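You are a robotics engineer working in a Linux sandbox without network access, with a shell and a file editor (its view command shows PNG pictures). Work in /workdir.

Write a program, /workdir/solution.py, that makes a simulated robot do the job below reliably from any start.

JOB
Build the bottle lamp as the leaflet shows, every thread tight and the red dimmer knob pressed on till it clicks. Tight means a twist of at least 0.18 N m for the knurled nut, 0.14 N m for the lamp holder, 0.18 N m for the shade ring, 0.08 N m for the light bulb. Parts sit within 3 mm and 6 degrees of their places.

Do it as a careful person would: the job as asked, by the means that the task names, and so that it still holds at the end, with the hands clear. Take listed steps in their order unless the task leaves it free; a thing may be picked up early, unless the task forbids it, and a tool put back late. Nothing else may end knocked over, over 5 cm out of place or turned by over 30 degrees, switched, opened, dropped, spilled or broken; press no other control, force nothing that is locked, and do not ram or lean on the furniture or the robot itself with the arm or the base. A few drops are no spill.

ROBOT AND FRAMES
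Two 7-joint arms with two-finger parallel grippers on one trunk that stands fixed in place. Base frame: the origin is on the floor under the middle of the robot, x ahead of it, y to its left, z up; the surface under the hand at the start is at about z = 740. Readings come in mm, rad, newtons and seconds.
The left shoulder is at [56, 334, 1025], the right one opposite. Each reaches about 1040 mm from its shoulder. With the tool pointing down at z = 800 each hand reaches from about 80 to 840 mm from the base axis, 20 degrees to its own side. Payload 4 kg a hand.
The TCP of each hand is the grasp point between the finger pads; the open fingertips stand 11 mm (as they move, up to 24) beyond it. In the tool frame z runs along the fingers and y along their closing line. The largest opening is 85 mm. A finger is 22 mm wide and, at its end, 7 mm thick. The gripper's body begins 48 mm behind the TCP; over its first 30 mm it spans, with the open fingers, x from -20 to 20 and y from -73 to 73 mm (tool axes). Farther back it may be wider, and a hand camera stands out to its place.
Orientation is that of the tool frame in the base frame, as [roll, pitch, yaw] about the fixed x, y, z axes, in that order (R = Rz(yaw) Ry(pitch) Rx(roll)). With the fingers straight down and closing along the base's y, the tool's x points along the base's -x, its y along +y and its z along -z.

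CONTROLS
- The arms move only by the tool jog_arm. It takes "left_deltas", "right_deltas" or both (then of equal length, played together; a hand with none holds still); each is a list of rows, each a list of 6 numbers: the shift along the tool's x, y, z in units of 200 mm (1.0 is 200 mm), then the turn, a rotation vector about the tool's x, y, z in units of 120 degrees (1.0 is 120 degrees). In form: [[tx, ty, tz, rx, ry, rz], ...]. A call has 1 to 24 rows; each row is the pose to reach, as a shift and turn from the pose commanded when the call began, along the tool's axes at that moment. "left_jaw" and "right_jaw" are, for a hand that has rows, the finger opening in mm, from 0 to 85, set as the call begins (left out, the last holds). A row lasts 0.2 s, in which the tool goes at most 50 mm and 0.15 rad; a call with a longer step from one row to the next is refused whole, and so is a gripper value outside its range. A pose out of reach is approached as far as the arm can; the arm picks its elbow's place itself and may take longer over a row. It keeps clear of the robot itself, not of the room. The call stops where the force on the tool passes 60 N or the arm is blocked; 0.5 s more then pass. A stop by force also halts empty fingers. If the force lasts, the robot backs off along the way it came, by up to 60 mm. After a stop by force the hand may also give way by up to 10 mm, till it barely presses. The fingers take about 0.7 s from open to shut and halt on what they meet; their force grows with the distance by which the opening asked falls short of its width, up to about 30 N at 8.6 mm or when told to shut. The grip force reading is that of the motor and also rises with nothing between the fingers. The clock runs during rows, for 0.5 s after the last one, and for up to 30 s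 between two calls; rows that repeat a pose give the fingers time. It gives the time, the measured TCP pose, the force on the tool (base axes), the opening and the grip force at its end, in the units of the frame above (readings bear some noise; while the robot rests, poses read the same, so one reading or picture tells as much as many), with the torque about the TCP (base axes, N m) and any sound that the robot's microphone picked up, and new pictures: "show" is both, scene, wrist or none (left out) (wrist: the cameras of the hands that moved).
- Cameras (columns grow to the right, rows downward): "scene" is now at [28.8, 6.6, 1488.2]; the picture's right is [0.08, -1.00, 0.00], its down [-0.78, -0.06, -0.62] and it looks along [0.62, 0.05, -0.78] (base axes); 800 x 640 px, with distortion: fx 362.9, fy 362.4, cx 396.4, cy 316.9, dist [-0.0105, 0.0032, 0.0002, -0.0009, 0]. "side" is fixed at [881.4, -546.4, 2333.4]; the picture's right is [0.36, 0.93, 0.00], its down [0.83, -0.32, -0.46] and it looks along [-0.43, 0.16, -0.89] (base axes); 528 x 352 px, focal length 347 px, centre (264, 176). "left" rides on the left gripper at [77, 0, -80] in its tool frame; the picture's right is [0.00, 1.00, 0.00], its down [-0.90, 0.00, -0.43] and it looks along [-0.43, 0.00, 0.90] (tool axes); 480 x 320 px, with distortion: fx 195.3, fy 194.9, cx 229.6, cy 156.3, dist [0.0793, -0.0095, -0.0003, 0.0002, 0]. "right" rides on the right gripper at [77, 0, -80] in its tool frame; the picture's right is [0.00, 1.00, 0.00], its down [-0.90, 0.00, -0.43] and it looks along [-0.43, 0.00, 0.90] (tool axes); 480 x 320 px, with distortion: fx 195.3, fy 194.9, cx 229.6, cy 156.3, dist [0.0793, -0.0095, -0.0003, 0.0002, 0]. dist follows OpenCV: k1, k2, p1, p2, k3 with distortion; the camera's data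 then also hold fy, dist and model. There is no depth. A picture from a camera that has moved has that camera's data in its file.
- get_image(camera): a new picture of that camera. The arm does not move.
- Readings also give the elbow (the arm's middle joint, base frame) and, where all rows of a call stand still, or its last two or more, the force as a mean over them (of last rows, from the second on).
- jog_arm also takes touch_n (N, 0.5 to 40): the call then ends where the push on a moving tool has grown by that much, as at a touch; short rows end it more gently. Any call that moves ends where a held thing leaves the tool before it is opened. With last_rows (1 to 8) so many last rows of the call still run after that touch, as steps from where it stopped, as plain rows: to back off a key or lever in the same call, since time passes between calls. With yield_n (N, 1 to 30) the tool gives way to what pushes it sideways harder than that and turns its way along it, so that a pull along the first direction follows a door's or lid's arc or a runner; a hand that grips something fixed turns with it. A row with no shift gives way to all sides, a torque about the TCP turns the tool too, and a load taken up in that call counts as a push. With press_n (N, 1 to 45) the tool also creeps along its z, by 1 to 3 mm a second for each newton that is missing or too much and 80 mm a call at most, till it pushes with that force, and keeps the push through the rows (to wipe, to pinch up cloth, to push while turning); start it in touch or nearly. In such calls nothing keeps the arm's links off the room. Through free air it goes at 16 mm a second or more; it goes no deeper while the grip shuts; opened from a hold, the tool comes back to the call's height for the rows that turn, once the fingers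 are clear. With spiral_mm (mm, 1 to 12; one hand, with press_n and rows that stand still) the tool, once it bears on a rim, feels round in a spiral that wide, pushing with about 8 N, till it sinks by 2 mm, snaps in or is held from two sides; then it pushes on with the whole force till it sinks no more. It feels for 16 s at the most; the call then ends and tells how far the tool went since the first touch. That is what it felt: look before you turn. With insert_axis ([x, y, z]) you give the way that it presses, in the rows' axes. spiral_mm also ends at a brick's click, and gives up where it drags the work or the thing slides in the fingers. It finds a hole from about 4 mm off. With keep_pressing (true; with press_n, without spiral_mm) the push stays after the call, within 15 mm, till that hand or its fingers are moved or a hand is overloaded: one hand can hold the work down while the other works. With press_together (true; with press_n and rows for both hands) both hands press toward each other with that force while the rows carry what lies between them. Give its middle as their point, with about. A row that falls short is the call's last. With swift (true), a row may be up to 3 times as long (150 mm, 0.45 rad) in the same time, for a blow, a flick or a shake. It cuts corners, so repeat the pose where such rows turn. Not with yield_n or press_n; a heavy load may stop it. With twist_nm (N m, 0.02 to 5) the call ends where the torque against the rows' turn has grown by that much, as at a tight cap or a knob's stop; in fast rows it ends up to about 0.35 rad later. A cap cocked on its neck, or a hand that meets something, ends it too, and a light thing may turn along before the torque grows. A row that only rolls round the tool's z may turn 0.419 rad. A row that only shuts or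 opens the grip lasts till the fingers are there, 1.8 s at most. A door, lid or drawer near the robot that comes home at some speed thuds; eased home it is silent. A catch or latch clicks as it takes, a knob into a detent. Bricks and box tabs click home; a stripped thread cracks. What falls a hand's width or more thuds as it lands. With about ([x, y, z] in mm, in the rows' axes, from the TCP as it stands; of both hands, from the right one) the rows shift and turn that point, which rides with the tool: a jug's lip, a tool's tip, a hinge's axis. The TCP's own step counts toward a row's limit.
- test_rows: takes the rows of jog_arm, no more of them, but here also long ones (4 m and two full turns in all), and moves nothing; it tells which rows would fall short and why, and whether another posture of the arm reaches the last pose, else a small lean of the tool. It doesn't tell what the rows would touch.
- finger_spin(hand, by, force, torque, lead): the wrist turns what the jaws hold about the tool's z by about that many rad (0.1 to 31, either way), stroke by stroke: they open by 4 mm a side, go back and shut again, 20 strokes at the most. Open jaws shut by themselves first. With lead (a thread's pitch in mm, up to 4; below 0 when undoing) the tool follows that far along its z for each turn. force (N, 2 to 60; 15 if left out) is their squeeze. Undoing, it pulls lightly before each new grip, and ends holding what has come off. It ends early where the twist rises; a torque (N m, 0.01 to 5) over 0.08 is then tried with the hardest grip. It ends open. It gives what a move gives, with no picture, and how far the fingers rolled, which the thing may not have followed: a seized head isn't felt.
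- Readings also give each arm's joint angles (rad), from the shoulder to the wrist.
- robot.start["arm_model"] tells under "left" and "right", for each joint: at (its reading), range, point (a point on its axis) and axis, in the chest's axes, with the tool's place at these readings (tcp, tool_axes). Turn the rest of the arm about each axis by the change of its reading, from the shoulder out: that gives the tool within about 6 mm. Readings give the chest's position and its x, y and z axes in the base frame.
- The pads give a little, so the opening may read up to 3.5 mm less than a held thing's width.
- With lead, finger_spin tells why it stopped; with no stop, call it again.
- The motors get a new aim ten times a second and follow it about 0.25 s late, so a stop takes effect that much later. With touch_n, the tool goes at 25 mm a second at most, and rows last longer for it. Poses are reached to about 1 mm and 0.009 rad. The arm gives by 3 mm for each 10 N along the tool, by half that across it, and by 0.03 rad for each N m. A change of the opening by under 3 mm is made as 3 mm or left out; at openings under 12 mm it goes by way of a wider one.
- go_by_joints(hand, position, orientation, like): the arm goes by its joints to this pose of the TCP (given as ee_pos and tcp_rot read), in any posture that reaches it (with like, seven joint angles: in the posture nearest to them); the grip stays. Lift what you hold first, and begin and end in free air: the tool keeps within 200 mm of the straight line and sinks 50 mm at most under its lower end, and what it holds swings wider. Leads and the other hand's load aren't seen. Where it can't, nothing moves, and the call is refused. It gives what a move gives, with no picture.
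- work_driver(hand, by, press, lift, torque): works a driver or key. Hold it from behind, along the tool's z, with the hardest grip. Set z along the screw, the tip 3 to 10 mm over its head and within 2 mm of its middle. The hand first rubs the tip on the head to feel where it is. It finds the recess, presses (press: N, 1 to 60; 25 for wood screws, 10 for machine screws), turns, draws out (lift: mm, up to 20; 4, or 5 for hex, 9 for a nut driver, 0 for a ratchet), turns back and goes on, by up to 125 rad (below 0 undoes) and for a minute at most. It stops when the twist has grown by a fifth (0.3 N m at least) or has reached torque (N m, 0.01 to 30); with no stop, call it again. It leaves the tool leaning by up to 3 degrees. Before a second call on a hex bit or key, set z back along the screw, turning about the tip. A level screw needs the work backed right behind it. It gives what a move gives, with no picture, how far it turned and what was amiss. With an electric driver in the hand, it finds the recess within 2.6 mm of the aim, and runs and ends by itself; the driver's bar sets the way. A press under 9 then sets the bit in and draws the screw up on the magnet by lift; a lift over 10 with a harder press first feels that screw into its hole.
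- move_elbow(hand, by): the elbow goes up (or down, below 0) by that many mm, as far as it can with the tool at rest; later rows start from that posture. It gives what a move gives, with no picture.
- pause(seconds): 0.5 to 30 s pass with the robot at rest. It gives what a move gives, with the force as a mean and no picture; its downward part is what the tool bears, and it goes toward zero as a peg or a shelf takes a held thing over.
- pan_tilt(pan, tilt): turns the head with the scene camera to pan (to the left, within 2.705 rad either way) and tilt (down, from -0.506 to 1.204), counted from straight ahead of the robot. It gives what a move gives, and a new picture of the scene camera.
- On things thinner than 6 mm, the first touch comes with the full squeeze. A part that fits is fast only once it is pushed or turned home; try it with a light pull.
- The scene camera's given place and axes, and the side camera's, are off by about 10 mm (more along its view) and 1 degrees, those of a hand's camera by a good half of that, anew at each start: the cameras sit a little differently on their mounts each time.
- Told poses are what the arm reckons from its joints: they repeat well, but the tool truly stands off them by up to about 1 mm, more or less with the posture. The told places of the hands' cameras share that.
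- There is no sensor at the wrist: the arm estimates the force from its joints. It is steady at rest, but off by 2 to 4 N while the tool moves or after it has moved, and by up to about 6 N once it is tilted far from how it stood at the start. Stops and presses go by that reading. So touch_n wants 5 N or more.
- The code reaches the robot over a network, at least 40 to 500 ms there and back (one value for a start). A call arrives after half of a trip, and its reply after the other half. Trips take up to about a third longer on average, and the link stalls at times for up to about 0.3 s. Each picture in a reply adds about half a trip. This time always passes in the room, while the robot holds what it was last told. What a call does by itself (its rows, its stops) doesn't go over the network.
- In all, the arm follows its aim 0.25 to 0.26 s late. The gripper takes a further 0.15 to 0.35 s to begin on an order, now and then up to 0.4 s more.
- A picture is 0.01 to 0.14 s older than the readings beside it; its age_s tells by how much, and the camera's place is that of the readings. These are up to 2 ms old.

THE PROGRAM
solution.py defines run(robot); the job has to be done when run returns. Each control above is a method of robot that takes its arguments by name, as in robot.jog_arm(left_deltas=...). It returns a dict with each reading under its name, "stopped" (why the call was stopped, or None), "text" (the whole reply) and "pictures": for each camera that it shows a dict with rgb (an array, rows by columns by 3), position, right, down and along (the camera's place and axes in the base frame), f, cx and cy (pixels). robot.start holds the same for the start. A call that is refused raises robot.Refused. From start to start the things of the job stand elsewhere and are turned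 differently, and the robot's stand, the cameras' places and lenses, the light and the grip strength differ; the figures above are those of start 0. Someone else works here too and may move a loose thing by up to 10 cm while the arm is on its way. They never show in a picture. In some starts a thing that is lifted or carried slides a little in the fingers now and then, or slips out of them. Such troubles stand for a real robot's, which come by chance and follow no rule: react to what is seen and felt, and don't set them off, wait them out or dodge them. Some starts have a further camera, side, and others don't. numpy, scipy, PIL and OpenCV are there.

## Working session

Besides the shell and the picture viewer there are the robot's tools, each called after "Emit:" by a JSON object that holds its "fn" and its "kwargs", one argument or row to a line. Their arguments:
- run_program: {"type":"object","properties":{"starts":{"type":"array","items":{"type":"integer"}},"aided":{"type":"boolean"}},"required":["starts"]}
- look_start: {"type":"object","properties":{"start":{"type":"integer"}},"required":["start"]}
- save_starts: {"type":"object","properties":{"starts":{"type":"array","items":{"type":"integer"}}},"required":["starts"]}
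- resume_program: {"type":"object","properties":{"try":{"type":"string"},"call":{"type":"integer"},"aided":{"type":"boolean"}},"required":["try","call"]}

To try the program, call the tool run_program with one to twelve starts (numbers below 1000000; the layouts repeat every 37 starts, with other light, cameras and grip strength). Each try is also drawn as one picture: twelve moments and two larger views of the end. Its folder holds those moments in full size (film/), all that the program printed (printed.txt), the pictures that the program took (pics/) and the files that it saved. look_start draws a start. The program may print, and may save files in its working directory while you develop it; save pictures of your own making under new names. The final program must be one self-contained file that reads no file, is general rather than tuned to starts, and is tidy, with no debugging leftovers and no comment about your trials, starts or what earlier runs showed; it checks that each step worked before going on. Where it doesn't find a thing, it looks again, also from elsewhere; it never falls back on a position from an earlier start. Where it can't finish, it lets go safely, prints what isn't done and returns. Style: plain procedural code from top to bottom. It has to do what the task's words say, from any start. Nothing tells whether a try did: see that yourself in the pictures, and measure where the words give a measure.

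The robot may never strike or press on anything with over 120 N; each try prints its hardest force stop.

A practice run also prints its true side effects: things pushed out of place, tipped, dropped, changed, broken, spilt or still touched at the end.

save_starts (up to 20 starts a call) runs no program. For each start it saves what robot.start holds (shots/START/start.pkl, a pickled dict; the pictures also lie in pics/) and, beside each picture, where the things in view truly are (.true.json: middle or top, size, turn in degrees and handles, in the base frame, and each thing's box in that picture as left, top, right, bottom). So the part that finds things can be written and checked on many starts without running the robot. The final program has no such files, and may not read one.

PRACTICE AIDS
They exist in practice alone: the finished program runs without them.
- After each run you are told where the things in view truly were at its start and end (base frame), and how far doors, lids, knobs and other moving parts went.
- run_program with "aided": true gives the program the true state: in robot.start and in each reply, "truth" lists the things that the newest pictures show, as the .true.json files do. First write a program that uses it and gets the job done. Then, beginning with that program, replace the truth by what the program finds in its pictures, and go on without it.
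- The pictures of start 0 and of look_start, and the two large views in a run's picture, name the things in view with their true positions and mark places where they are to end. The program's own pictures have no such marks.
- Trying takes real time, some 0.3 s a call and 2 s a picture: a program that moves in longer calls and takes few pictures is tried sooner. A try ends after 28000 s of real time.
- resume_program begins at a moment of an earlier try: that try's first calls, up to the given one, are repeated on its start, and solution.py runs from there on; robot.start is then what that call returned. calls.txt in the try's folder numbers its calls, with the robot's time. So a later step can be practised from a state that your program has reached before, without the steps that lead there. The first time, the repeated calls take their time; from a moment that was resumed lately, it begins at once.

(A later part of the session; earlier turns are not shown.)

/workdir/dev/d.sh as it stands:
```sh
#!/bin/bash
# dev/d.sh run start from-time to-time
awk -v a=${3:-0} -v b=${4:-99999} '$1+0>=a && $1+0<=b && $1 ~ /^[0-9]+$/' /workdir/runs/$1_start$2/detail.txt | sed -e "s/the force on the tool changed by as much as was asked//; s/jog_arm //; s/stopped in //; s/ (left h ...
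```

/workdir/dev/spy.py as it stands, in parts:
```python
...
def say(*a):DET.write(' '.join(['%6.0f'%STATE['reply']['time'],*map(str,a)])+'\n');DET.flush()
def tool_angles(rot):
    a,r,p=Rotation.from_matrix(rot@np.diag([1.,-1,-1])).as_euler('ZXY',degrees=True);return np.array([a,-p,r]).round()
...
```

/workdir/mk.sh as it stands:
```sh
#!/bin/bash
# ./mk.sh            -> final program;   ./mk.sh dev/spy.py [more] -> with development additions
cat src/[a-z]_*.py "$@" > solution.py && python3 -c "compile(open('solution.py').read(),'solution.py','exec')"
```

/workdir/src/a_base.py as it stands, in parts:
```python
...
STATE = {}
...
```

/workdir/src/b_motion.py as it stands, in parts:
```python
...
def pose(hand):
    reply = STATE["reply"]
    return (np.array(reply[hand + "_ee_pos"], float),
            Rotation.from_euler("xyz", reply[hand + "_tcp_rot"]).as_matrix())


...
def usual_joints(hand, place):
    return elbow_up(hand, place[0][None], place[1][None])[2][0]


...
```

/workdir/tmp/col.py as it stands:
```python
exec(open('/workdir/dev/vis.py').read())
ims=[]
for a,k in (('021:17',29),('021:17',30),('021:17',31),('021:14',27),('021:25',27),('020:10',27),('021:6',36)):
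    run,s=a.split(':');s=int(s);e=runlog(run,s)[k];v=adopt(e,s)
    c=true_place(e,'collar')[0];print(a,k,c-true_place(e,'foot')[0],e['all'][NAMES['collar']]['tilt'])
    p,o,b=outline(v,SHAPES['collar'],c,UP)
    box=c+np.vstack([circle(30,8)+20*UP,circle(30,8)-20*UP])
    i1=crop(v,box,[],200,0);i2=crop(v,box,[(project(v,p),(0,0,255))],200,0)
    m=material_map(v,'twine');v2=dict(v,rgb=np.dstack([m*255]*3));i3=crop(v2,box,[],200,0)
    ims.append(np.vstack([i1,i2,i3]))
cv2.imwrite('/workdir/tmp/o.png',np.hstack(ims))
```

Emit:
{"fn": "run_program", "kwargs": {
  "starts": [2,11,13,16,18,21,23,24,27,29,31,32],
  "aided": true
}}

```text
start 2: the program ran to its end; ended at 965 s after 527 calls; force stops 0; side effects: none; picture: runs/022_start2/film.png
truly, at the start (base frame, mm): lamp foot middle [563.0, 53.0, 863.0], turned 12.0 degrees; brass foot cup middle [475.0, 257.0, 755.0], turned -96.0 degrees; drilled bottle middle [572.0, 232.0, 809.0], turned -90.0 degrees; twine collar middle [450.0, 381.0, 756.0], turned 145.0 degrees; brass neck cap middle [367.0, 390.0, 755.0], turned 71.0 degrees; yellow wooden bead middle [533.0, 324.0, 760.0], turned 51.0 degrees; white spacer middle [354.0, 338.0, 754.0], turned -15.0 degrees; green wooden bead middle [502.0, 460.0, 758.0], turned 80.0 degrees; shade carrier middle [398.0, -259.0, 755.0], turned 144.0 degrees; lamp shade middle [620.0, -312.0, 805.0], turned -16.0 degrees; knurled nut middle [380.0, 445.0, 754.0], turned 128.0 degrees; lamp holder middle [530.0, -134.0, 768.0], turned -117.0 degrees; shade ring middle [298.0, 11.0, 754.0], turned -159.0 degrees; light bulb middle [390.0, -70.0, 765.0], turned -114.0 degrees; dimmer knob middle [611.0, -61.0, 757.0], turned -18.0 degrees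; lamp project board middle [472.0, 72.0, 752.0], turned -90.0 degrees
truly, at the end (base frame, mm): lamp foot middle [563.0, 53.0, 863.0], turned 12.0 degrees; brass foot cup middle [563.0, 54.0, 783.0], turned -22.0 degrees; drilled bottle middle [563.0, 54.0, 842.0], turned -3.0 degrees; twine collar middle [564.0, 55.0, 881.0], turned 172.0 degrees; brass neck cap middle [367.0, 390.0, 755.0], turned 71.0 degrees; yellow wooden bead middle [533.0, 324.0, 760.0], turned 51.0 degrees; white spacer middle [354.0, 338.0, 754.0], turned -15.0 degrees; green wooden bead middle [502.0, 460.0, 758.0], turned 80.0 degrees; shade carrier middle [398.0, -259.0, 755.0], turned 144.0 degrees; lamp shade middle [620.0, -312.0, 805.0], turned -16.0 degrees; knurled nut middle [380.0, 445.0, 754.0], turned 128.0 degrees; lamp holder middle [533.0, -135.0, 768.0], turned -88.0 degrees; shade ring middle [298.0, 11.0, 754.0], turned -159.0 degrees; light bulb middle [392.0, -71.0, 765.0], turned -90.0 degrees; dimmer knob middle [574.0, 2.0, 785.0], turned -8.0 degrees; checked tea towel middle [661.0, -511.0, 761.0], its own corners [[789.0, -499.0, 742.0], [668.0, -439.0, 742.0], [607.0, -571.0, 741.0], [648.0, -572.0, 742.0]], 17% lying open
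306 collar: it does not sit right on the lamp
388 collar: it is nowhere to be seen
497 collar: it is nowhere to be seen
574 collar: it is nowhere to be seen
678 collar: it is nowhere to be seen
740 collar: there is no way to pick it up
875 collar: it is nowhere to be seen
958 collar: there is no way to pick it up
965 Not done: collar, cap, yellow bead, spacer, green bead, nut, holder, carrier, ring, bulb, shade
965 robot time 965, cpu 101

start 11: the program ran to its end; ended at 1279 s after 460 calls; force stops 0; side effects: none; picture: runs/022_start11/film.png
truly, at the start (base frame, mm): lamp foot middle [571.0, -33.0, 863.0], turned 59.0 degrees; brass foot cup middle [454.0, 124.0, 755.0], turned 170.0 degrees; drilled bottle middle [701.0, 153.0, 809.0], turned -54.0 degrees; twine collar middle [589.0, 350.0, 756.0], turned -21.0 degrees; brass neck cap middle [482.0, 230.0, 755.0], turned 37.0 degrees; yellow wooden bead middle [520.0, 322.0, 760.0], turned 147.0 degrees; white spacer middle [603.0, 266.0, 754.0], turned -150.0 degrees; green wooden bead middle [705.0, 371.0, 758.0], turned 142.0 degrees; shade carrier middle [539.0, -378.0, 755.0], turned -143.0 degrees; lamp shade middle [753.0, -401.0, 807.0], turned 61.0 degrees; knurled nut middle [652.0, 353.0, 754.0], turned -76.0 degrees; lamp holder middle [697.0, -237.0, 768.0], turned -157.0 degrees; shade ring middle [787.0, -222.0, 755.0], turned -90.0 degrees; light bulb middle [555.0, -220.0, 765.0], turned -46.0 degrees; dimmer knob middle [722.0, -64.0, 757.0], turned -11.0 degrees; lamp project board middle [622.0, -28.0, 752.0], turned -90.0 degrees
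truly, at the end (base frame, mm): lamp foot middle [571.0, -33.0, 863.0], turned 59.0 degrees; brass foot cup middle [571.0, -34.0, 783.0], turned 140.0 degrees; drilled bottle middle [572.0, -33.0, 842.0], turned -39.0 degrees; twine collar middle [572.0, -33.0, 881.0], turned 70.0 degrees; brass neck cap middle [571.0, -34.0, 900.0], turned 117.0 degrees; yellow wooden bead middle [571.0, -33.0, 918.0], turned 56.0 degrees; green wooden bead middle [572.0, -33.0, 948.0], turned -8.0 degrees; shade carrier middle [572.0, -34.0, 999.0], turned 147.0 degrees; lamp shade middle [571.0, -34.0, 1053.0], turned 151.0 degrees; knurled nut middle [571.0, -33.0, 962.0], turned 27.0 degrees; lamp holder middle [571.0, -33.0, 996.0], turned 141.0 degrees; shade ring middle [571.0, -33.0, 1007.0], turned -58.0 degrees; light bulb middle [571.0, -33.0, 1037.0], turned 135.0 degrees; dimmer knob middle [616.0, -60.0, 785.0], turned -27.0 degrees
1279 The lamp is built.
1279 robot time 1279, cpu 68

start 13: the program ran to its end; ended at 471 s after 231 calls; force stops 0; side effects: none; picture: runs/022_start13/film.png
truly, at the start (base frame, mm): lamp foot middle [537.0, 49.0, 863.0], turned 84.0 degrees; brass foot cup middle [410.0, 365.0, 755.0], turned 8.0 degrees; drilled bottle middle [623.0, 233.0, 809.0], turned 151.0 degrees; twine collar middle [517.0, 211.0, 756.0], turned -177.0 degrees; brass neck cap middle [407.0, 238.0, 755.0], turned -25.0 degrees; yellow wooden bead middle [592.0, 344.0, 760.0], turned -35.0 degrees; white spacer middle [585.0, 399.0, 754.0], turned -8.0 degrees; green wooden bead middle [359.0, 292.0, 758.0], turned 25.0 degrees; shade carrier middle [438.0, -353.0, 755.0], turned 113.0 degrees; lamp shade middle [658.0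, -324.0, 807.0], turned 50.0 degrees; knurled nut middle [543.0, 382.0, 754.0], turned 6.0 degrees; lamp holder middle [369.0, -61.0, 768.0], turned -84.0 degrees; shade ring middle [552.0, -178.0, 755.0], turned -90.0 degrees; light bulb middle [481.0, -195.0, 765.0], turned -69.0 degrees; dimmer knob middle [434.0, -63.0, 757.0], turned 94.0 degrees; lamp project board middle [522.0, 22.0, 752.0], turned -90.0 degrees
truly, at the end (base frame, mm): lamp foot middle [537.0, 49.0, 863.0], turned 84.0 degrees; brass foot cup middle [367.0, -159.0, 755.0], turned -75.0 degrees; drilled bottle middle [623.0, 233.0, 809.0], turned 151.0 degrees; twine collar middle [517.0, 211.0, 756.0], turned -177.0 degrees; brass neck cap middle [407.0, 238.0, 755.0], turned -25.0 degrees; yellow wooden bead middle [592.0, 344.0, 760.0], turned -35.0 degrees; white spacer middle [585.0, 399.0, 754.0], turned -8.0 degrees; green wooden bead middle [359.0, 292.0, 758.0], turned 25.0 degrees; shade carrier middle [438.0, -353.0, 755.0], turned 113.0 degrees; lamp shade middle [658.0, -324.0, 807.0], turned 50.0 degrees; knurled nut middle [543.0, 382.0, 754.0], turned 6.0 degrees; lamp holder middle [369.0, -61.0, 768.0], turned -84.0 degrees; shade ring middle [552.0, -178.0, 755.0], turned -90.0 degrees; light bulb middle [481.0, -195.0, 765.0], turned -69.0 degrees; dimmer knob middle [589.0, 43.0, 785.0], turned 148.0 degrees; painted t-shirt middle [690.0, 607.0, 772.0], its own corners (two of the hem, then the upper outer ends) [[611.0, 602.0, 741.0], [683.0, 611.0, 741.0], [739.0, 508.0, 741.0], [635.0, 683.0, 741.0]], the middle of its top edge [774.0, 584.0, 745.0], 21% lying open
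238 cup: the right hand does not get to its pose
270 cup: the right hand does not get to its pose
303 cup: the right hand does not get to its pose
337 cup: the right hand does not get to its pose
372 cup: the right hand does not get to its pose
406 cup: the right hand does not get to its pose
442 cup: the right hand does not get to its pose
464 cup: the right hand does not get out of the way
471 Not done: cup, bottle, collar, cap, yellow bead, spacer, green bead, nut, holder, carrier, ring, bulb, shade
471 robot time 471, cpu 40

start 16: the program ran to its end; ended at 1419 s after 512 calls; force stops 0; side effects: none; picture: runs/022_start16/film.png
truly, at the start (base frame, mm): lamp foot middle [548.0, -30.0, 863.0], turned -90.0 degrees; brass foot cup middle [406.0, 364.0, 755.0], turned -93.0 degrees; drilled bottle middle [487.0, 384.0, 809.0], turned -123.0 degrees; twine collar middle [621.0, 161.0, 756.0], turned -113.0 degrees; brass neck cap middle [483.0, 119.0, 755.0], turned -85.0 degrees; yellow wooden bead middle [542.0, 307.0, 760.0], turned 84.0 degrees; white spacer middle [478.0, 289.0, 754.0], turned 83.0 degrees; green wooden bead middle [545.0, 225.0, 758.0], turned -105.0 degrees; shade carrier middle [398.0, -320.0, 755.0], turned 35.0 degrees; lamp shade middle [613.0, -407.0, 807.0], turned -64.0 degrees; knurled nut middle [404.0, 186.0, 754.0], turned -94.0 degrees; lamp holder middle [347.0, 14.0, 761.0], turned -139.0 degrees; shade ring middle [626.0, -222.0, 755.0], turned 79.0 degrees; light bulb middle [677.0, -49.0, 765.0], turned -81.0 degrees; dimmer knob middle [491.0, -143.0, 757.0], turned -134.0 degrees; lamp project board middle [528.0, -30.0, 752.0], turned -90.0 degrees
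truly, at the end (base frame, mm): lamp foot middle [548.0, -30.0, 863.0], turned -90.0 degrees; brass foot cup middle [549.0, -29.0, 783.0], turned 148.0 degrees; drilled bottle middle [549.0, -29.0, 842.0], turned -17.0 degrees; twine collar middle [550.0, -30.0, 881.0], turned -19.0 degrees; brass neck cap middle [549.0, -30.0, 900.0], turned -84.0 degrees; yellow wooden bead middle [549.0, -30.0, 918.0], turned 161.0 degrees; white spacer middle [549.0, -30.0, 934.0], turned 143.0 degrees; green wooden bead middle [549.0, -30.0, 948.0], turned -38.0 degrees; shade carrier middle [549.0, -29.0, 999.0], turned -92.0 degrees; lamp shade middle [548.0, -30.0, 1053.0], turned -179.0 degrees; knurled nut middle [548.0, -30.0, 962.0], turned -57.0 degrees; lamp holder middle [548.0, -30.0, 996.0], turned -77.0 degrees; shade ring middle [548.0, -30.0, 1007.0], turned 117.0 degrees; light bulb middle [548.0, -30.0, 1037.0], turned 136.0 degrees; dimmer knob middle [496.0, -29.0, 785.0], turned 58.0 degrees; painted t-shirt middle [690.0, 557.0, 772.0], its own corners (two of the hem, then the upper outer ends) [[611.0, 552.0, 741.0], [683.0, 561.0, 741.0], [739.0, 458.0, 741.0], [635.0, 633.0, 741.0]], the middle of its top edge [774.0, 534.0, 745.0], 21% lying open
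324 collar: it is no longer where it was
1419 The lamp is built.
1419 robot time 1419, cpu 86

start 18: the program ran to its end; ended at 1321 s after 470 calls; force stops 0; side effects: none; picture: runs/022_start18/film.png
truly, at the start (base frame, mm): lamp foot middle [486.0, 49.0, 863.0], turned -180.0 degrees; brass foot cup middle [531.0, 414.0, 755.0], turned 178.0 degrees; drilled bottle middle [457.0, 452.0, 809.0], turned -178.0 degrees; twine collar middle [365.0, 428.0, 756.0], turned 138.0 degrees; brass neck cap middle [527.0, 486.0, 755.0], turned 33.0 degrees; yellow wooden bead middle [346.0, 221.0, 760.0], turned -31.0 degrees; white spacer middle [563.0, 291.0, 754.0], turned 146.0 degrees; green wooden bead middle [416.0, 361.0, 758.0], turned -74.0 degrees; shade carrier middle [372.0, -284.0, 755.0], turned 35.0 degrees; lamp shade middle [613.0, -318.0, 805.0], turned 101.0 degrees; knurled nut middle [326.0, 315.0, 754.0], turned -138.0 degrees; lamp holder middle [365.0, 15.0, 768.0], turned -57.0 degrees; shade ring middle [583.0, -126.0, 755.0], turned -135.0 degrees; light bulb middle [385.0, -140.0, 765.0], turned -128.0 degrees; dimmer knob middle [528.0, -90.0, 757.0], turned -162.0 degrees; lamp project board middle [467.0, 72.0, 752.0], turned -90.0 degrees
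truly, at the end (base frame, mm): lamp foot middle [486.0, 49.0, 863.0], turned -180.0 degrees; brass foot cup middle [486.0, 50.0, 783.0], turned 118.0 degrees; drilled bottle middle [486.0, 49.0, 842.0], turned 121.0 degrees; twine collar middle [486.0, 49.0, 881.0], turned 108.0 degrees; brass neck cap middle [486.0, 50.0, 900.0], turned -13.0 degrees; yellow wooden bead middle [486.0, 50.0, 918.0], turned 118.0 degrees; white spacer middle [486.0, 49.0, 934.0], turned 10.0 degrees; green wooden bead middle [486.0, 50.0, 948.0], turned 149.0 degrees; shade carrier middle [486.0, 49.0, 999.0], turned -94.0 degrees; lamp shade middle [486.0, 49.0, 1053.0], turned 180.0 degrees; knurled nut middle [486.0, 49.0, 962.0], turned 82.0 degrees; lamp holder middle [486.0, 49.0, 996.0], turned -13.0 degrees; shade ring middle [486.0, 49.0, 1007.0], turned -116.0 degrees; light bulb middle [486.0, 49.0, 1037.0], turned -19.0 degrees; dimmer knob middle [486.0, 101.0, 785.0], turned 35.0 degrees; checked tea towel middle [661.0, -511.0, 761.0], its own corners [[789.0, -499.0, 742.0], [668.0, -439.0, 742.0], [607.0, -571.0, 741.0], [648.0, -572.0, 742.0]], 17% lying open
1320 The lamp is built.
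1320 robot time 1320, cpu 67

start 21: the program ran to its end; ended at 1304 s after 488 calls; force stops 0; side effects: none; picture: runs/022_start21/film.png
truly, at the start (base frame, mm): lamp foot middle [633.0, -42.0, 863.0], turned 162.0 degrees; brass foot cup middle [635.0, 161.0, 755.0], turned 178.0 degrees; drilled bottle middle [663.0, 339.0, 809.0], turned 147.0 degrees; twine collar middle [528.0, 310.0, 756.0], turned -123.0 degrees; brass neck cap middle [491.0, 241.0, 755.0], turned -124.0 degrees; yellow wooden bead middle [567.0, 180.0, 760.0], turned -22.0 degrees; white spacer middle [565.0, 227.0, 754.0], turned -104.0 degrees; green wooden bead middle [501.0, 190.0, 758.0], turned 6.0 degrees; shade carrier middle [493.0, -352.0, 755.0], turned -122.0 degrees; lamp shade middle [689.0, -431.0, 807.0], turned -38.0 degrees; knurled nut middle [466.0, 330.0, 754.0], turned 78.0 degrees; lamp holder middle [682.0, -270.0, 768.0], turned -27.0 degrees; shade ring middle [496.0, -66.0, 755.0], turned -97.0 degrees; light bulb middle [682.0, -169.0, 765.0], turned -25.0 degrees; dimmer knob middle [777.0, -65.0, 757.0], turned -113.0 degrees; lamp project board middle [622.0, -28.0, 752.0], turned -90.0 degrees
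truly, at the end (base frame, mm): lamp foot middle [552.0, 41.0, 863.0], turned -17.0 degrees; brass foot cup middle [552.0, 41.0, 783.0], turned -168.0 degrees; drilled bottle middle [552.0, 42.0, 842.0], turned 101.0 degrees; twine collar middle [552.0, 42.0, 881.0], turned 161.0 degrees; brass neck cap middle [552.0, 42.0, 900.0], turned 175.0 degrees; yellow wooden bead middle [552.0, 42.0, 918.0], turned 88.0 degrees; white spacer middle [552.0, 41.0, 934.0], turned 150.0 degrees; green wooden bead middle [552.0, 41.0, 948.0], turned 112.0 degrees; shade carrier middle [552.0, 42.0, 999.0], turned -107.0 degrees; lamp shade middle [552.0, 42.0, 1053.0], turned 75.0 degrees; knurled nut middle [552.0, 41.0, 962.0], turned 118.0 degrees; lamp holder middle [552.0, 41.0, 996.0], turned 154.0 degrees; shade ring middle [552.0, 41.0, 1007.0], turned 129.0 degrees; light bulb middle [552.0, 41.0, 1037.0], turned 73.0 degrees; dimmer knob middle [537.0, -8.0, 785.0], turned -85.0 degrees
1304 The lamp is built.
1304 robot time 1304, cpu 67

start 23: the program ran to its end; ended at 1380 s after 495 calls; force stops 0; side effects: none; picture: runs/022_start23/film.png
truly, at the start (base frame, mm): lamp foot middle [592.0, 122.0, 863.0], turned -90.0 degrees; brass foot cup middle [614.0, 290.0, 755.0], turned -113.0 degrees; drilled bottle middle [636.0, 371.0, 809.0], turned -3.0 degrees; twine collar middle [445.0, 483.0, 756.0], turned -31.0 degrees; brass neck cap middle [664.0, 452.0, 755.0], turned 162.0 degrees; yellow wooden bead middle [466.0, 391.0, 760.0], turned 0.0 degrees; white spacer middle [421.0, 357.0, 754.0], turned -17.0 degrees; green wooden bead middle [532.0, 435.0, 758.0], turned 129.0 degrees; shade carrier middle [449.0, -259.0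, 755.0], turned 10.0 degrees; lamp shade middle [660.0, -272.0, 807.0], turned 22.0 degrees; knurled nut middle [426.0, 261.0, 754.0], turned -120.0 degrees; lamp holder middle [461.0, 3.0, 768.0], turned 44.0 degrees; shade ring middle [629.0, -81.0, 755.0], turned 0.0 degrees; light bulb middle [723.0, 123.0, 765.0], turned -62.0 degrees; dimmer knob middle [689.0, 30.0, 757.0], turned 5.0 degrees; lamp project board middle [572.0, 122.0, 752.0], turned -90.0 degrees
truly, at the end (base frame, mm): lamp foot middle [592.0, 123.0, 863.0], turned -90.0 degrees; brass foot cup middle [592.0, 123.0, 783.0], turned -23.0 degrees; drilled bottle middle [592.0, 122.0, 842.0], turned -93.0 degrees; twine collar middle [592.0, 122.0, 881.0], turned -123.0 degrees; brass neck cap middle [592.0, 123.0, 900.0], turned 86.0 degrees; yellow wooden bead middle [592.0, 123.0, 918.0], turned -92.0 degrees; white spacer middle [593.0, 123.0, 934.0], turned -105.0 degrees; shade carrier middle [593.0, 122.0, 999.0], turned 90.0 degrees; lamp shade middle [593.0, 123.0, 1053.0], turned 90.0 degrees; lamp holder middle [592.0, 123.0, 996.0], turned -85.0 degrees; shade ring middle [592.0, 123.0, 1007.0], turned -127.0 degrees; light bulb middle [592.0, 123.0, 1037.0], turned 138.0 degrees; dimmer knob middle [540.0, 122.0, 785.0], turned 32.0 degrees
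1136 bulb: the lamp is not where it was
1380 The lamp is built.
1380 robot time 1380, cpu 85

start 24: the program ran to its end; ended at 1329 s after 481 calls; force stops 0; side effects: none; picture: runs/022_start24/film.png
truly, at the start (base frame, mm): lamp foot middle [467.0, 47.0, 863.0], turned -87.0 degrees; brass foot cup middle [357.0, 388.0, 755.0], turned -89.0 degrees; drilled bottle middle [486.0, 164.0, 809.0], turned 2.0 degrees; twine collar middle [516.0, 281.0, 756.0], turned -156.0 degrees; brass neck cap middle [275.0, 313.0, 755.0], turned -72.0 degrees; yellow wooden bead middle [400.0, 255.0, 760.0], turned -61.0 degrees; white spacer middle [500.0, 233.0, 754.0], turned 171.0 degrees; green wooden bead middle [280.0, 263.0, 758.0], turned -78.0 degrees; shade carrier middle [316.0, -274.0, 755.0], turned -36.0 degrees; lamp shade middle [564.0, -393.0, 805.0], turned -29.0 degrees; knurled nut middle [254.0, 191.0, 754.0], turned -116.0 degrees; lamp holder middle [264.0, 95.0, 768.0], turned -115.0 degrees; shade ring middle [473.0, -191.0, 755.0], turned -157.0 degrees; light bulb middle [578.0, -97.0, 763.0], turned 14.0 degrees; dimmer knob middle [463.0, -96.0, 757.0], turned -55.0 degrees; lamp project board middle [419.0, 10.0, 752.0], turned -91.0 degrees
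truly, at the end (base frame, mm): lamp foot middle [467.0, 47.0, 863.0], turned -87.0 degrees; brass foot cup middle [467.0, 47.0, 783.0], turned 139.0 degrees; drilled bottle middle [468.0, 46.0, 842.0], turned -27.0 degrees; twine collar middle [467.0, 46.0, 881.0], turned 119.0 degrees; brass neck cap middle [467.0, 46.0, 900.0], turned 154.0 degrees; yellow wooden bead middle [467.0, 46.0, 918.0], turned 152.0 degrees; white spacer middle [467.0, 47.0, 934.0], turned -171.0 degrees; green wooden bead middle [467.0, 46.0, 948.0], turned 104.0 degrees; shade carrier middle [467.0, 46.0, 999.0], turned 90.0 degrees; lamp shade middle [467.0, 47.0, 1053.0], turned 4.0 degrees; knurled nut middle [467.0, 47.0, 962.0], turned 104.0 degrees; lamp holder middle [467.0, 47.0, 996.0], turned 94.0 degrees; shade ring middle [467.0, 47.0, 1007.0], turned 59.0 degrees; light bulb middle [467.0, 47.0, 1037.0], turned -119.0 degrees; dimmer knob middle [415.0, 44.0, 785.0], turned 130.0 degrees; painted t-shirt middle [590.0, 607.0, 772.0], its own corners (two of the hem, then the upper outer ends) [[511.0, 602.0, 741.0], [583.0, 611.0, 741.0], [639.0, 508.0, 741.0], [535.0, 683.0, 741.0]], the middle of its top edge [674.0, 584.0, 745.0], 21% lying open
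108 knob: it is no longer where it was
1329 The lamp is built.
1329 robot time 1329, cpu 79

start 27: the program ran to its end; ended at 1422 s after 464 calls; force stops 0; side effects: none; picture: runs/022_start27/film.png
truly, at the start (base frame, mm): lamp foot middle [474.0, 92.0, 863.0], turned -67.0 degrees; brass foot cup middle [325.0, 228.0, 755.0], turned 83.0 degrees; drilled bottle middle [478.0, 331.0, 809.0], turned 15.0 degrees; twine collar middle [430.0, 484.0, 756.0], turned -29.0 degrees; brass neck cap middle [308.0, 436.0, 755.0], turned -91.0 degrees; yellow wooden bead middle [305.0, 322.0, 760.0], turned 149.0 degrees; white spacer middle [431.0, 232.0, 754.0], turned -138.0 degrees; green wooden bead middle [389.0, 412.0, 758.0], turned -18.0 degrees; shade carrier middle [379.0, -285.0, 755.0], turned -173.0 degrees; lamp shade middle [533.0, -292.0, 807.0], turned -87.0 degrees; knurled nut middle [408.0, 322.0, 754.0], turned -94.0 degrees; lamp holder middle [312.0, -80.0, 768.0], turned -56.0 degrees; shade ring middle [502.0, -128.0, 755.0], turned -90.0 degrees; light bulb middle [438.0, -127.0, 765.0], turned -56.0 degrees; dimmer knob middle [620.0, -5.0, 757.0], turned -162.0 degrees; lamp project board middle [472.0, 72.0, 752.0], turned -90.0 degrees
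truly, at the end (base frame, mm): lamp foot middle [474.0, 92.0, 863.0], turned -67.0 degrees; brass foot cup middle [475.0, 92.0, 783.0], turned 92.0 degrees; drilled bottle middle [475.0, 92.0, 842.0], turned -96.0 degrees; twine collar middle [475.0, 92.0, 881.0], turned 84.0 degrees; brass neck cap middle [474.0, 91.0, 900.0], turned 9.0 degrees; yellow wooden bead middle [475.0, 92.0, 918.0], turned 145.0 degrees; shade carrier middle [475.0, 92.0, 999.0], turned -69.0 degrees; lamp shade middle [474.0, 92.0, 1053.0], turned 26.0 degrees; light bulb middle [474.0, 92.0, 1037.0], turned 67.0 degrees; dimmer knob middle [427.0, 71.0, 785.0], turned 70.0 degrees; checked tea towel middle [661.0, -511.0, 761.0], its own corners [[789.0, -499.0, 742.0], [668.0, -439.0, 742.0], [607.0, -571.0, 741.0], [648.0, -572.0, 742.0]], 17% lying open; painted t-shirt middle [640.0, 657.0, 772.0], its own corners (two of the hem, then the upper outer ends) [[561.0, 652.0, 741.0], [633.0, 661.0, 741.0], [689.0, 558.0, 741.0], [585.0, 733.0, 741.0]], the middle of its top edge [724.0, 634.0, 745.0], 21% lying open
468 green bead: it is no longer where it was
1359 shade: it is no longer where it was
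1422 The lamp is built.
1422 robot time 1422, cpu 78

start 29: the program ran to its end; ended at 1388 s after 484 calls; force stops 0; side effects: none; picture: runs/022_start29/film.png
truly, at the start (base frame, mm): lamp foot middle [492.0, -28.0, 863.0], turned -90.0 degrees; brass foot cup middle [486.0, 165.0, 755.0], turned -123.0 degrees; drilled bottle middle [569.0, 116.0, 809.0], turned -178.0 degrees; twine collar middle [573.0, 282.0, 756.0], turned 32.0 degrees; brass neck cap middle [441.0, 378.0, 755.0], turned 11.0 degrees; yellow wooden bead middle [312.0, 271.0, 760.0], turned 151.0 degrees; white spacer middle [367.0, 284.0, 754.0], turned -165.0 degrees; green wooden bead middle [568.0, 343.0, 758.0], turned -141.0 degrees; shade carrier middle [344.0, -326.0, 755.0], turned -99.0 degrees; lamp shade middle [599.0, -435.0, 805.0], turned -153.0 degrees; knurled nut middle [468.0, 270.0, 754.0], turned 106.0 degrees; lamp holder middle [565.0, -210.0, 768.0], turned 103.0 degrees; shade ring middle [296.0, -139.0, 753.0], turned -83.0 degrees; light bulb middle [405.0, -132.0, 765.0], turned 156.0 degrees; dimmer knob middle [593.0, -5.0, 757.0], turned 17.0 degrees; lamp leaflet middle [794.0, 148.0, 873.0], turned -100.0 degrees
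truly, at the end (base frame, mm): lamp foot middle [492.0, -28.0, 863.0], turned -90.0 degrees; brass foot cup middle [492.0, -27.0, 783.0], turned -5.0 degrees; drilled bottle middle [493.0, -27.0, 842.0], turned 105.0 degrees; twine collar middle [493.0, -27.0, 881.0], turned 15.0 degrees; brass neck cap middle [493.0, -28.0, 900.0], turned -9.0 degrees; yellow wooden bead middle [492.0, -28.0, 918.0], turned 82.0 degrees; white spacer middle [493.0, -28.0, 934.0], turned 72.0 degrees; green wooden bead middle [492.0, -27.0, 948.0], turned -118.0 degrees; shade carrier middle [493.0, -28.0, 999.0], turned -95.0 degrees; lamp shade middle [494.0, -28.0, 1053.0], turned -91.0 degrees; knurled nut middle [492.0, -28.0, 962.0], turned 99.0 degrees; lamp holder middle [492.0, -28.0, 996.0], turned 104.0 degrees; shade ring middle [492.0, -28.0, 1007.0], turned 135.0 degrees; light bulb middle [492.0, -28.0, 1037.0], turned 11.0 degrees; dimmer knob middle [440.0, -28.0, 785.0], turned -164.0 degrees; painted t-shirt middle [640.0, 557.0, 772.0], its own corners (two of the hem, then the upper outer ends) [[561.0, 552.0, 741.0], [633.0, 561.0, 741.0], [689.0, 458.0, 741.0], [585.0, 633.0, 741.0]], the middle of its top edge [724.0, 534.0, 745.0], 21% lying open
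1156 bulb: no clear way for the left hand
1388 The lamp is built.
1388 robot time 1388, cpu 69

start 31: the program ran to its end; ended at 1479 s after 498 calls; force stops 0; side effects: none; picture: runs/022_start31/film.png
truly, at the start (base frame, mm): lamp foot middle [667.0, 25.0, 863.0], turned -110.0 degrees; brass foot cup middle [626.0, 173.0, 755.0], turned -76.0 degrees; drilled bottle middle [410.0, 203.0, 809.0], turned 91.0 degrees; twine collar middle [480.0, 244.0, 756.0], turned -82.0 degrees; brass neck cap middle [537.0, 436.0, 755.0], turned -100.0 degrees; yellow wooden bead middle [433.0, 384.0, 760.0], turned -158.0 degrees; white spacer middle [493.0, 311.0, 754.0], turned -7.0 degrees; green wooden bead middle [490.0, 381.0, 758.0], turned -173.0 degrees; shade carrier middle [449.0, -367.0, 755.0], turned 157.0 degrees; lamp shade middle [644.0, -355.0, 807.0], turned 175.0 degrees; knurled nut middle [502.0, 175.0, 754.0], turned 130.0 degrees; lamp holder middle [436.0, -148.0, 768.0], turned -62.0 degrees; shade ring middle [404.0, 39.0, 755.0], turned -156.0 degrees; light bulb middle [633.0, -157.0, 765.0], turned 135.0 degrees; dimmer knob middle [739.0, -130.0, 757.0], turned -179.0 degrees; lamp project board middle [572.0, 22.0, 752.0], turned -90.0 degrees
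truly, at the end (base frame, mm): lamp foot middle [551.0, 22.0, 863.0], turned -149.0 degrees; brass foot cup middle [551.0, 23.0, 783.0], turned -118.0 degrees; drilled bottle middle [551.0, 22.0, 842.0], turned -161.0 degrees; twine collar middle [552.0, 22.0, 881.0], turned 82.0 degrees; brass neck cap middle [551.0, 22.0, 900.0], turned 5.0 degrees; yellow wooden bead middle [551.0, 22.0, 918.0], turned 110.0 degrees; white spacer middle [551.0, 21.0, 934.0], turned -77.0 degrees; green wooden bead middle [551.0, 22.0, 948.0], turned -156.0 degrees; shade carrier middle [551.0, 22.0, 999.0], turned 116.0 degrees; lamp shade middle [551.0, 23.0, 1053.0], turned 119.0 degrees; knurled nut middle [551.0, 22.0, 962.0], turned 97.0 degrees; lamp holder middle [551.0, 22.0, 996.0], turned -58.0 degrees; shade ring middle [551.0, 22.0, 1007.0], turned -15.0 degrees; light bulb middle [551.0, 22.0, 1037.0], turned 152.0 degrees; dimmer knob middle [524.0, 66.0, 785.0], turned 88.0 degrees
1010 carrier: it slipped out of the fingers
1479 The lamp is built.
1479 robot time 1479, cpu 74

start 32: the program ran to its end; ended at 1419 s after 524 calls; force stops 0; side effects: none; picture: runs/022_start32/film.png
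truly, at the start (base frame, mm): lamp foot middle [536.0, 71.0, 863.0], turned -90.0 degrees; brass foot cup middle [517.0, 232.0, 755.0], turned -90.0 degrees; drilled bottle middle [598.0, 282.0, 809.0], turned -135.0 degrees; twine collar middle [386.0, 422.0, 756.0], turned -70.0 degrees; brass neck cap middle [380.0, 318.0, 755.0], turned 123.0 degrees; yellow wooden bead middle [476.0, 348.0, 760.0], turned 166.0 degrees; white spacer middle [571.0, 488.0, 754.0], turned -126.0 degrees; green wooden bead middle [451.0, 261.0, 758.0], turned -28.0 degrees; shade carrier middle [393.0, -312.0, 755.0], turned -22.0 degrees; lamp shade middle [665.0, -287.0, 807.0], turned -129.0 degrees; knurled nut middle [515.0, 444.0, 754.0], turned 19.0 degrees; lamp holder middle [398.0, -103.0, 768.0], turned 171.0 degrees; shade ring middle [417.0, 21.0, 755.0], turned 134.0 degrees; light bulb middle [652.0, -66.0, 765.0], turned -45.0 degrees; dimmer knob middle [672.0, -2.0, 757.0], turned 23.0 degrees; lamp project board middle [516.0, 72.0, 752.0], turned -90.0 degrees
truly, at the end (base frame, mm): lamp foot middle [536.0, 71.0, 863.0], turned -91.0 degrees; brass foot cup middle [536.0, 71.0, 783.0], turned 9.0 degrees; drilled bottle middle [536.0, 71.0, 842.0], turned 164.0 degrees; twine collar middle [535.0, 71.0, 881.0], turned -53.0 degrees; brass neck cap middle [536.0, 71.0, 900.0], turned 1.0 degrees; yellow wooden bead middle [535.0, 71.0, 918.0], turned -50.0 degrees; shade carrier middle [536.0, 71.0, 999.0], turned 175.0 degrees; lamp shade middle [536.0, 69.0, 1053.0], turned -1.0 degrees; lamp holder middle [536.0, 71.0, 996.0], turned 138.0 degrees; light bulb middle [536.0, 71.0, 1037.0], turned -101.0 degrees; dimmer knob middle [484.0, 71.0,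 785.0], turned 173.0 degrees
175 cup: it slipped out of the fingers
1405 shade: it does not sit right on the lamp
1419 The lamp is built.
1419 robot time 1419, cpu 70
```

```bash
cd /workdir && export OMP_NUM_THREADS=1 OPENBLAS_NUM_THREADS=1 && dev/d.sh 022 2 285 335 | head -20; echo; dev/d.sh 022 13 140 310 | head -40; dev/d.sh 022 13 440 480 | head -10
```

```text
 285 touch row 24 [568.0, 47.5, 899.6] F [-1.7, 0.1, 4.6] w 36.7
 291 touch row 2 [568.0, 47.2, 899.4] F [-1.8, -0.8, 4.0] w 36.7
 292 lower_part True underside 874.6 
 297 look #27 r [580. -31. 900.] [100. 80. -0.] 
 297 see_lamp err [ 0.4 -0. 0.5] tilt 0(0) 
 297 see_on_lamp rise None collar none true [873.0, 889.0] 
 306 look #28 r [545. 51. 970.] [180. -10. -0.] 
 306 see_lamp err [ 0.6 -0. 0.5] tilt 0(0) 
 306 see_on_lamp rise None collar none true [873.0, 889.0] 
 306 FAILED collar: it does not sit right on the lamp ['fit_part']
 313 look #29 r [552. 49. 970.] [20. 10. -0.] 
 313 see_lamp err [0.4 0. 0.5] tilt 0(0) 
 313 see_on_lamp rise None collar none true [873.0, 889.0] 
 315 look #30 r [ 601. 53. 1013.] [-0. 10. 0.] 
 319 look #31 r [470. 87. 921.] [-20. 45. 0.] 
 327 look #32 r [619. -24. 946.] [-20. 10. 0.] 
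 332 look #33 r [504. 163. 921.] [ 0. 45. 0.] 

 140 lower_part True underside 778.2 
 148 look #13 l [580. -7. 914.] [-100. -10. -0.] 
 148 see_lamp err [ 0. -1. 0.5] tilt 0(0) 
 148 see_on_lamp rise 0.0 knob err [-1.4 -1.7 -1. ] tilt 0(0) true [779.0, 794.0] 
 154 look #14 l [588. 42. 844.] [ 15. -22. -0.] 
 154 see_lamp err [1.3 0. 0.5] tilt 0(0) 
 158 touch row 5 [588.6, 41.9, 820.3] F [0.1, 1.4, 2.0] w 0.0
 160 {'press_n': 15.0} [588.9, 41.9, 819.9] F [-2.0, 3.1, 15.1] w 0.0
 162 {'press_n': 24.0} [589.7, 42.1, 819.1] F [-3.6, 3.1, 22.7] w 0.0
 164 {'press_n': 32.0} ['heard: snap'] [589.6, 42.2, 818.6] F [-5.4, 3.8, 32.3] w 0.0
 168 press_knob True 
 170 look #15 l [636. 59. 915.] [ 20. -10. 0.] 
 170 see_lamp err [ 0.9 -0.4 0.5] tilt 0(0) 
 170 see_on_lamp rise 0.0 knob err [-0.6 -1.1 0. ] tilt 0(0) true [777.0, 793.0] 
 170 STEP cup
 176 look #16 l [439. 354. 857.] [-20. -10. 0.] 
 176 inspect cup score 0.76 err [1.1 0.2 0.4] tilt 0(0) 
 176 plan_grasp plan_placing right merit -14.4 phi 50 tool [90. 50. 0.] jaw 75 
 194 look #17 r [411. 358. 800.] [90. 50. 0.] 
 194 track True cup score 0.62 err [1. 0.2 0.4] tilt 0(0) 
 200 grip True w 58.9 
 207 follow NOTE short right [-101.1 43.8 -126. ] [1.59, 1.573, 2.173, 1.304, 1.585, -1.925, -3.056] 
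 207 NOTE move_elbow right 329.70821094289556
 211 NOTE move_elbow right 227.25763356653874
 227 follow NOTE short right [ 62.7 -206.5 40.3] [1.101, 1.552, 2.656, 1.314, 1.695, -2.049, -3.061] 
 227 NOTE move_elbow right 374.2247757790451
 230 NOTE move_elbow right 222.10238584285344
 238 FAILED cup: the right hand does not get to its pose ['fit_part', 'put_on', 'line_up', 'travel']
 240 NOTE move_elbow right 246.16775034330954
 244 follow NOTE short right [ 109.6 -210. 148.4] [1.279, 1.787, 2.595, 1.574, 1.791, -2.049, -3.061] 
 244 NOTE move_elbow right 400.0
 247 NOTE move_elbow right 249.00462662609107
 256 NOTE move_elbow right 250.235790200956
 259 follow NOTE short right [ 110.4 -210.4 147.9] [1.276, 1.787, 2.597, 1.573, 1.787, -2.051, -3.061] 
 259 NOTE move_elbow right 400.0
 263 NOTE move_elbow right 250.4788228586208
 270 FAILED cup: the right hand does not get to its pose ['free_hands', 'set_down', 'travel']
 272 NOTE move_elbow right 250.11324242880642
 276 follow NOTE short right [ 109.2 -209.5 148.6] [1.279, 1.785, 2.594, 1.573, 1.792, -2.049, -3.061] 
 276 NOTE move_elbow right 400.0
 442 FAILED cup: the right hand does not get to its pose ['free_hands', 'set_down', 'travel']
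 448 touch row 7 [392.0, -160.7, 799.2] F [1.3, 0.5, 0.6] w 57.6
 453 set_down right 
 458 NOTE move_elbow right 379.1124034992058
 460 follow NOTE short right [ 3.1 9.3 -18.1] [1.15, 1.471, 2.11, 2.131, 1.911, -2.047, -3.063] 
 460 NOTE move_elbow right 378.46331569621225
 462 follow NOTE short right [ 13.6 318.1 -161.3] [1.159, 1.398, 2.15, 2.094, 1.977, -2.046, -3.061] 
 462 NOTE move_elbow right 356.7192082888869
 464 follow NOTE short right [ 12.4 316.6 -139.3] [1.157, 1.344, 2.173, 2.065, 2.023, -2.051, -3.063] 
 464 FAILED cup: the right hand does not get out of the way ['fit_part', 'put_on', 'fetch', 'locate', 'inspect', 'look_at', 'travel', 'park']
```

```bash
cd /workdir && export OMP_NUM_THREADS=1 OPENBLAS_NUM_THREADS=1 && sed -i "s/for a,k in .*/for a,k in (('022:2',27),('022:2',28),('022:2',29),('022:11',27),('022:18',27),('022:23',27),('022:27',27)):/" tmp/col.py && python3 tmp/col.py && ONLY=collar python3 tmp/replay.py lamp $(for s in 2 11 16 18 21 23 24 27 29 31 32; do echo 022:$s; done)
```

```text
022:2 27 [ 1.  2. 18.] 2
022:2 28 [ 1.  2. 18.] 2
022:2 29 [ 1.  2. 18.] 2
022:11 27 [ 1.  0. 18.] 1
022:18 27 [ 23.  40. 139.] 0
022:23 27 [ 0. -1. 18.] 0
022:27 27 [ 1.  0. 18.] 0
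2#27 collar      on lamp None true -0 0.26 0.29  -0.6  -2.0   1.5 t -2 foot [ 0.4 -0. ]
2#28 collar      on lamp None true -0 0.18 0.39  -0.4  -2.0   2.4 t -2 foot [ 0.6 -0. ]
2#29 collar      on lamp None true -0 0.11 0.37  -0.6  -2.0  -5.2 t -2 !! foot [0.4 0. ]
2#78 collar      on lamp None true -0 0.10 0.44  -0.5  -2.3  -7.3 t -2 !! foot [ 0.5 -0.3]
11#27 collar      on lamp -2.6 true 0 0.18 0.67  -0.6   0.0  -3.4 t -1 !! foot [0.4 0. ]
16#33 collar      on lamp -5.5 true -0 0.20 0.51  -1.5  -0.5  -6.3 t -2 !! foot [0.5 0.5]
18#28 collar      on lamp -0.5 true 0 0.37 0.67   0.1  -0.1  -1.3 t  0 foot [ 0.1 -0.1]
21#29 collar      on lamp -0.4 true 0 0.24 0.66   0.8  -0.6  -1.2 t  0 foot [0.8 0.4]
23#27 collar      on lamp 1.4 true 0 0.37 0.76   1.3   1.1   0.6 t  0 foot [1.3 0.1]
24#31 collar      on lamp -1.7 true -0 0.43 0.84  -1.3  -1.1  -2.5 t -1 foot [-0.3 -1.1]
27#27 collar      on lamp 0.8 true 0 0.28 0.71   0.1  -0.1  -0.0 t  0 foot [ 1.1 -0.1]
29#27 collar      on lamp -0.0 true -0 0.25 0.44   0.5   1.3  -0.8 t -2 foot [0.5 0.3]
31#30 collar      on lamp 1.9 true 0 0.22 0.49   0.4  -1.1   1.1 t -1 foot [ 1.4 -0.1]
32#30 collar      on lamp 1.0 true -0 0.29 0.52   0.5  -0.4   0.2 t -2 foot [0.5 0.6]
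```

View /workdir/tmp/o.png

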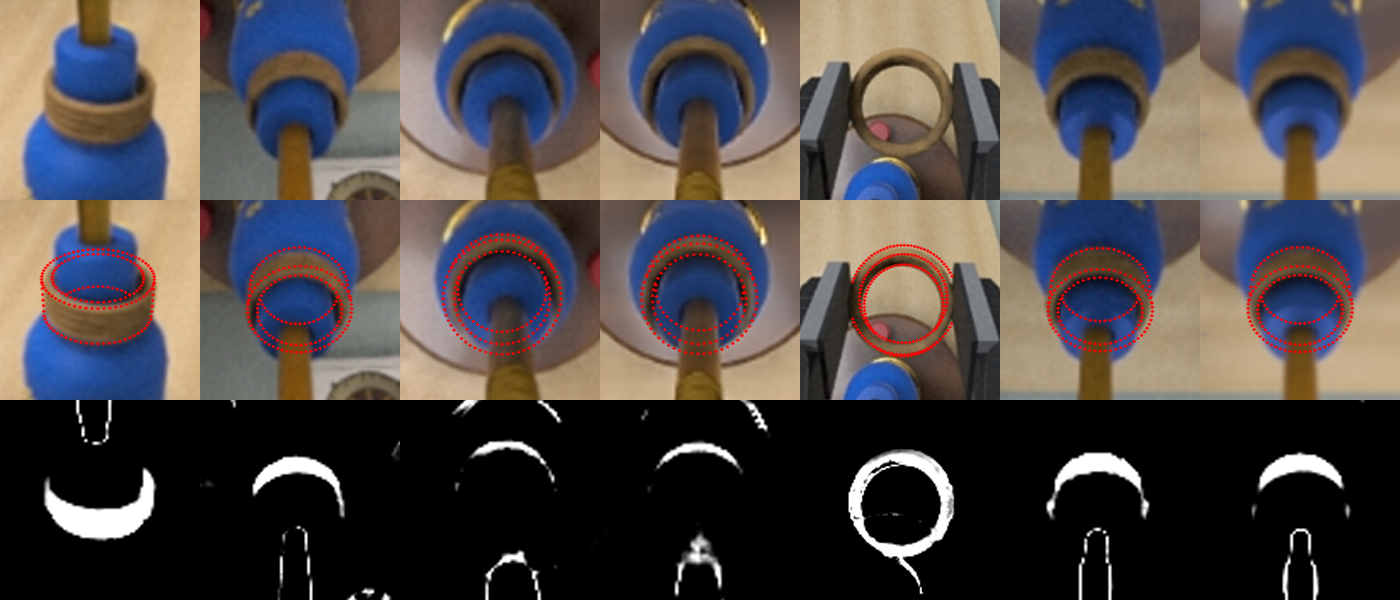

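```bash
cd /workdir && cat > dev/joints.py <<'E'
_call=call
def call(control,**a):
    if control=='jog_arm' and STATE.get('step')=='cup':
        t=STATE['robot'].r.test_rows(**{k:v for k,v in a.items() if k.endswith('deltas')})
        say('        T',{k:v for k,v in t.items() if k not in('text','pictures','truth') and not k.startswith(('left_','right_'))},t['text'][:400].replace('\n',' / '))
    r=_call(control,**a)
    h=a.get('hand') or ('left' if 'left_deltas' in a else 'right')
    if control!='get_image' and STATE.get('step')=='cup':say('        J',control,len(a.get(h+'_deltas',[])),h[0],pose(h)[0].round(),tool_angles(pose(h)[1]),r[h+'_joint angles'],np.round(usual_joints(h,pose(h)),2).tolist())
    if r['time']>215:raise SystemExit
    return r
E
./mk.sh dev/spy.py dev/joints.py && sed -i 's/raise SystemExit/raise RuntimeError("enough")/' dev/joints.py && ./mk.sh dev/spy.py dev/joints.py
```

```text
(no output)
```

Emit:
{"fn": "run_program", "kwargs": {
  "starts": [13]
}}

```text
start 13: the program ran to its end; ended at 33 s after 21 calls; force stops 0; side effects: none; picture: runs/023_start13/film.png
truly, at the start (base frame, mm): lamp foot middle [537.0, 49.0, 863.0], turned 84.0 degrees; brass foot cup middle [410.0, 365.0, 755.0], turned 8.0 degrees; drilled bottle middle [623.0, 233.0, 809.0], turned 151.0 degrees; twine collar middle [517.0, 211.0, 756.0], turned -177.0 degrees; brass neck cap middle [407.0, 238.0, 755.0], turned -25.0 degrees; yellow wooden bead middle [592.0, 344.0, 760.0], turned -35.0 degrees; white spacer middle [585.0, 399.0, 754.0], turned -8.0 degrees; green wooden bead middle [359.0, 292.0, 758.0], turned 25.0 degrees; shade carrier middle [438.0, -353.0, 755.0], turned 113.0 degrees; lamp shade middle [658.0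, -324.0, 807.0], turned 50.0 degrees; knurled nut middle [543.0, 382.0, 754.0], turned 6.0 degrees; lamp holder middle [369.0, -61.0, 768.0], turned -84.0 degrees; shade ring middle [552.0, -178.0, 755.0], turned -90.0 degrees; light bulb middle [481.0, -195.0, 765.0], turned -69.0 degrees; dimmer knob middle [434.0, -63.0, 757.0], turned 94.0 degrees; lamp project board middle [522.0, 22.0, 752.0], turned -90.0 degrees
truly, at the end (base frame, mm): lamp foot middle [537.0, 49.0, 863.0], turned 84.0 degrees; brass foot cup middle [410.0, 365.0, 755.0], turned 8.0 degrees; drilled bottle middle [623.0, 233.0, 809.0], turned 151.0 degrees; twine collar middle [517.0, 211.0, 756.0], turned -177.0 degrees; brass neck cap middle [407.0, 238.0, 755.0], turned -25.0 degrees; yellow wooden bead middle [592.0, 344.0, 760.0], turned -35.0 degrees; white spacer middle [585.0, 399.0, 754.0], turned -8.0 degrees; green wooden bead middle [359.0, 292.0, 758.0], turned 25.0 degrees; shade carrier middle [438.0, -353.0, 755.0], turned 113.0 degrees; lamp shade middle [658.0, -324.0, 807.0], turned 50.0 degrees; knurled nut middle [543.0, 382.0, 754.0], turned 6.0 degrees; lamp holder middle [369.0, -61.0, 768.0], turned -84.0 degrees; shade ring middle [552.0, -178.0, 755.0], turned -90.0 degrees; light bulb middle [481.0, -195.0, 765.0], turned -69.0 degrees; dimmer knob middle [434.0, -63.0, 757.0], turned 94.0 degrees; painted t-shirt middle [690.0, 607.0, 772.0], its own corners (two of the hem, then the upper outer ends) [[611.0, 602.0, 741.0], [683.0, 611.0, 741.0], [739.0, 508.0, 741.0], [635.0, 683.0, 741.0]], the middle of its top edge [774.0, 584.0, 745.0], 21% lying open
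19 survey: 'time'
20 survey: 'time'
22 survey: 'time'
24 survey: 'time'
25 survey: 'time'
27 survey: 'time'
29 survey: 'time'
30 survey: 'time'
33 Not done: survey, table, foot, knob, cup, bottle, collar, cap, yellow bead, spacer, green bead, nut, holder, carrier, ring, bulb, shade
33 robot time 33, cpu 1
```

```bash
cd /workdir && sed -i "s/if r\['time'\]>215/if STATE['reply']['time']>215/" dev/joints.py && ./mk.sh dev/spy.py dev/joints.py && export OMP_NUM_THREADS=1 OPENBLAS_NUM_THREADS=1 && python3 dev/smoke.py && tail -5 solution.py
```

```text
0 robot time 0, cpu 34
smoke ok
    r=_call(control,**a)
    h=a.get('hand') or ('left' if 'left_deltas' in a else 'right')
    if control!='get_image' and STATE.get('step')=='cup':say('        J',control,len(a.get(h+'_deltas',[])),h[0],pose(h)[0].round(),tool_angles(pose(h)[1]),r[h+'_joint angles'],np.round(usual_joints(h,pose(h)),2).tolist())
    if STATE['reply']['time']>215:raise RuntimeError("enough")
    return r
```

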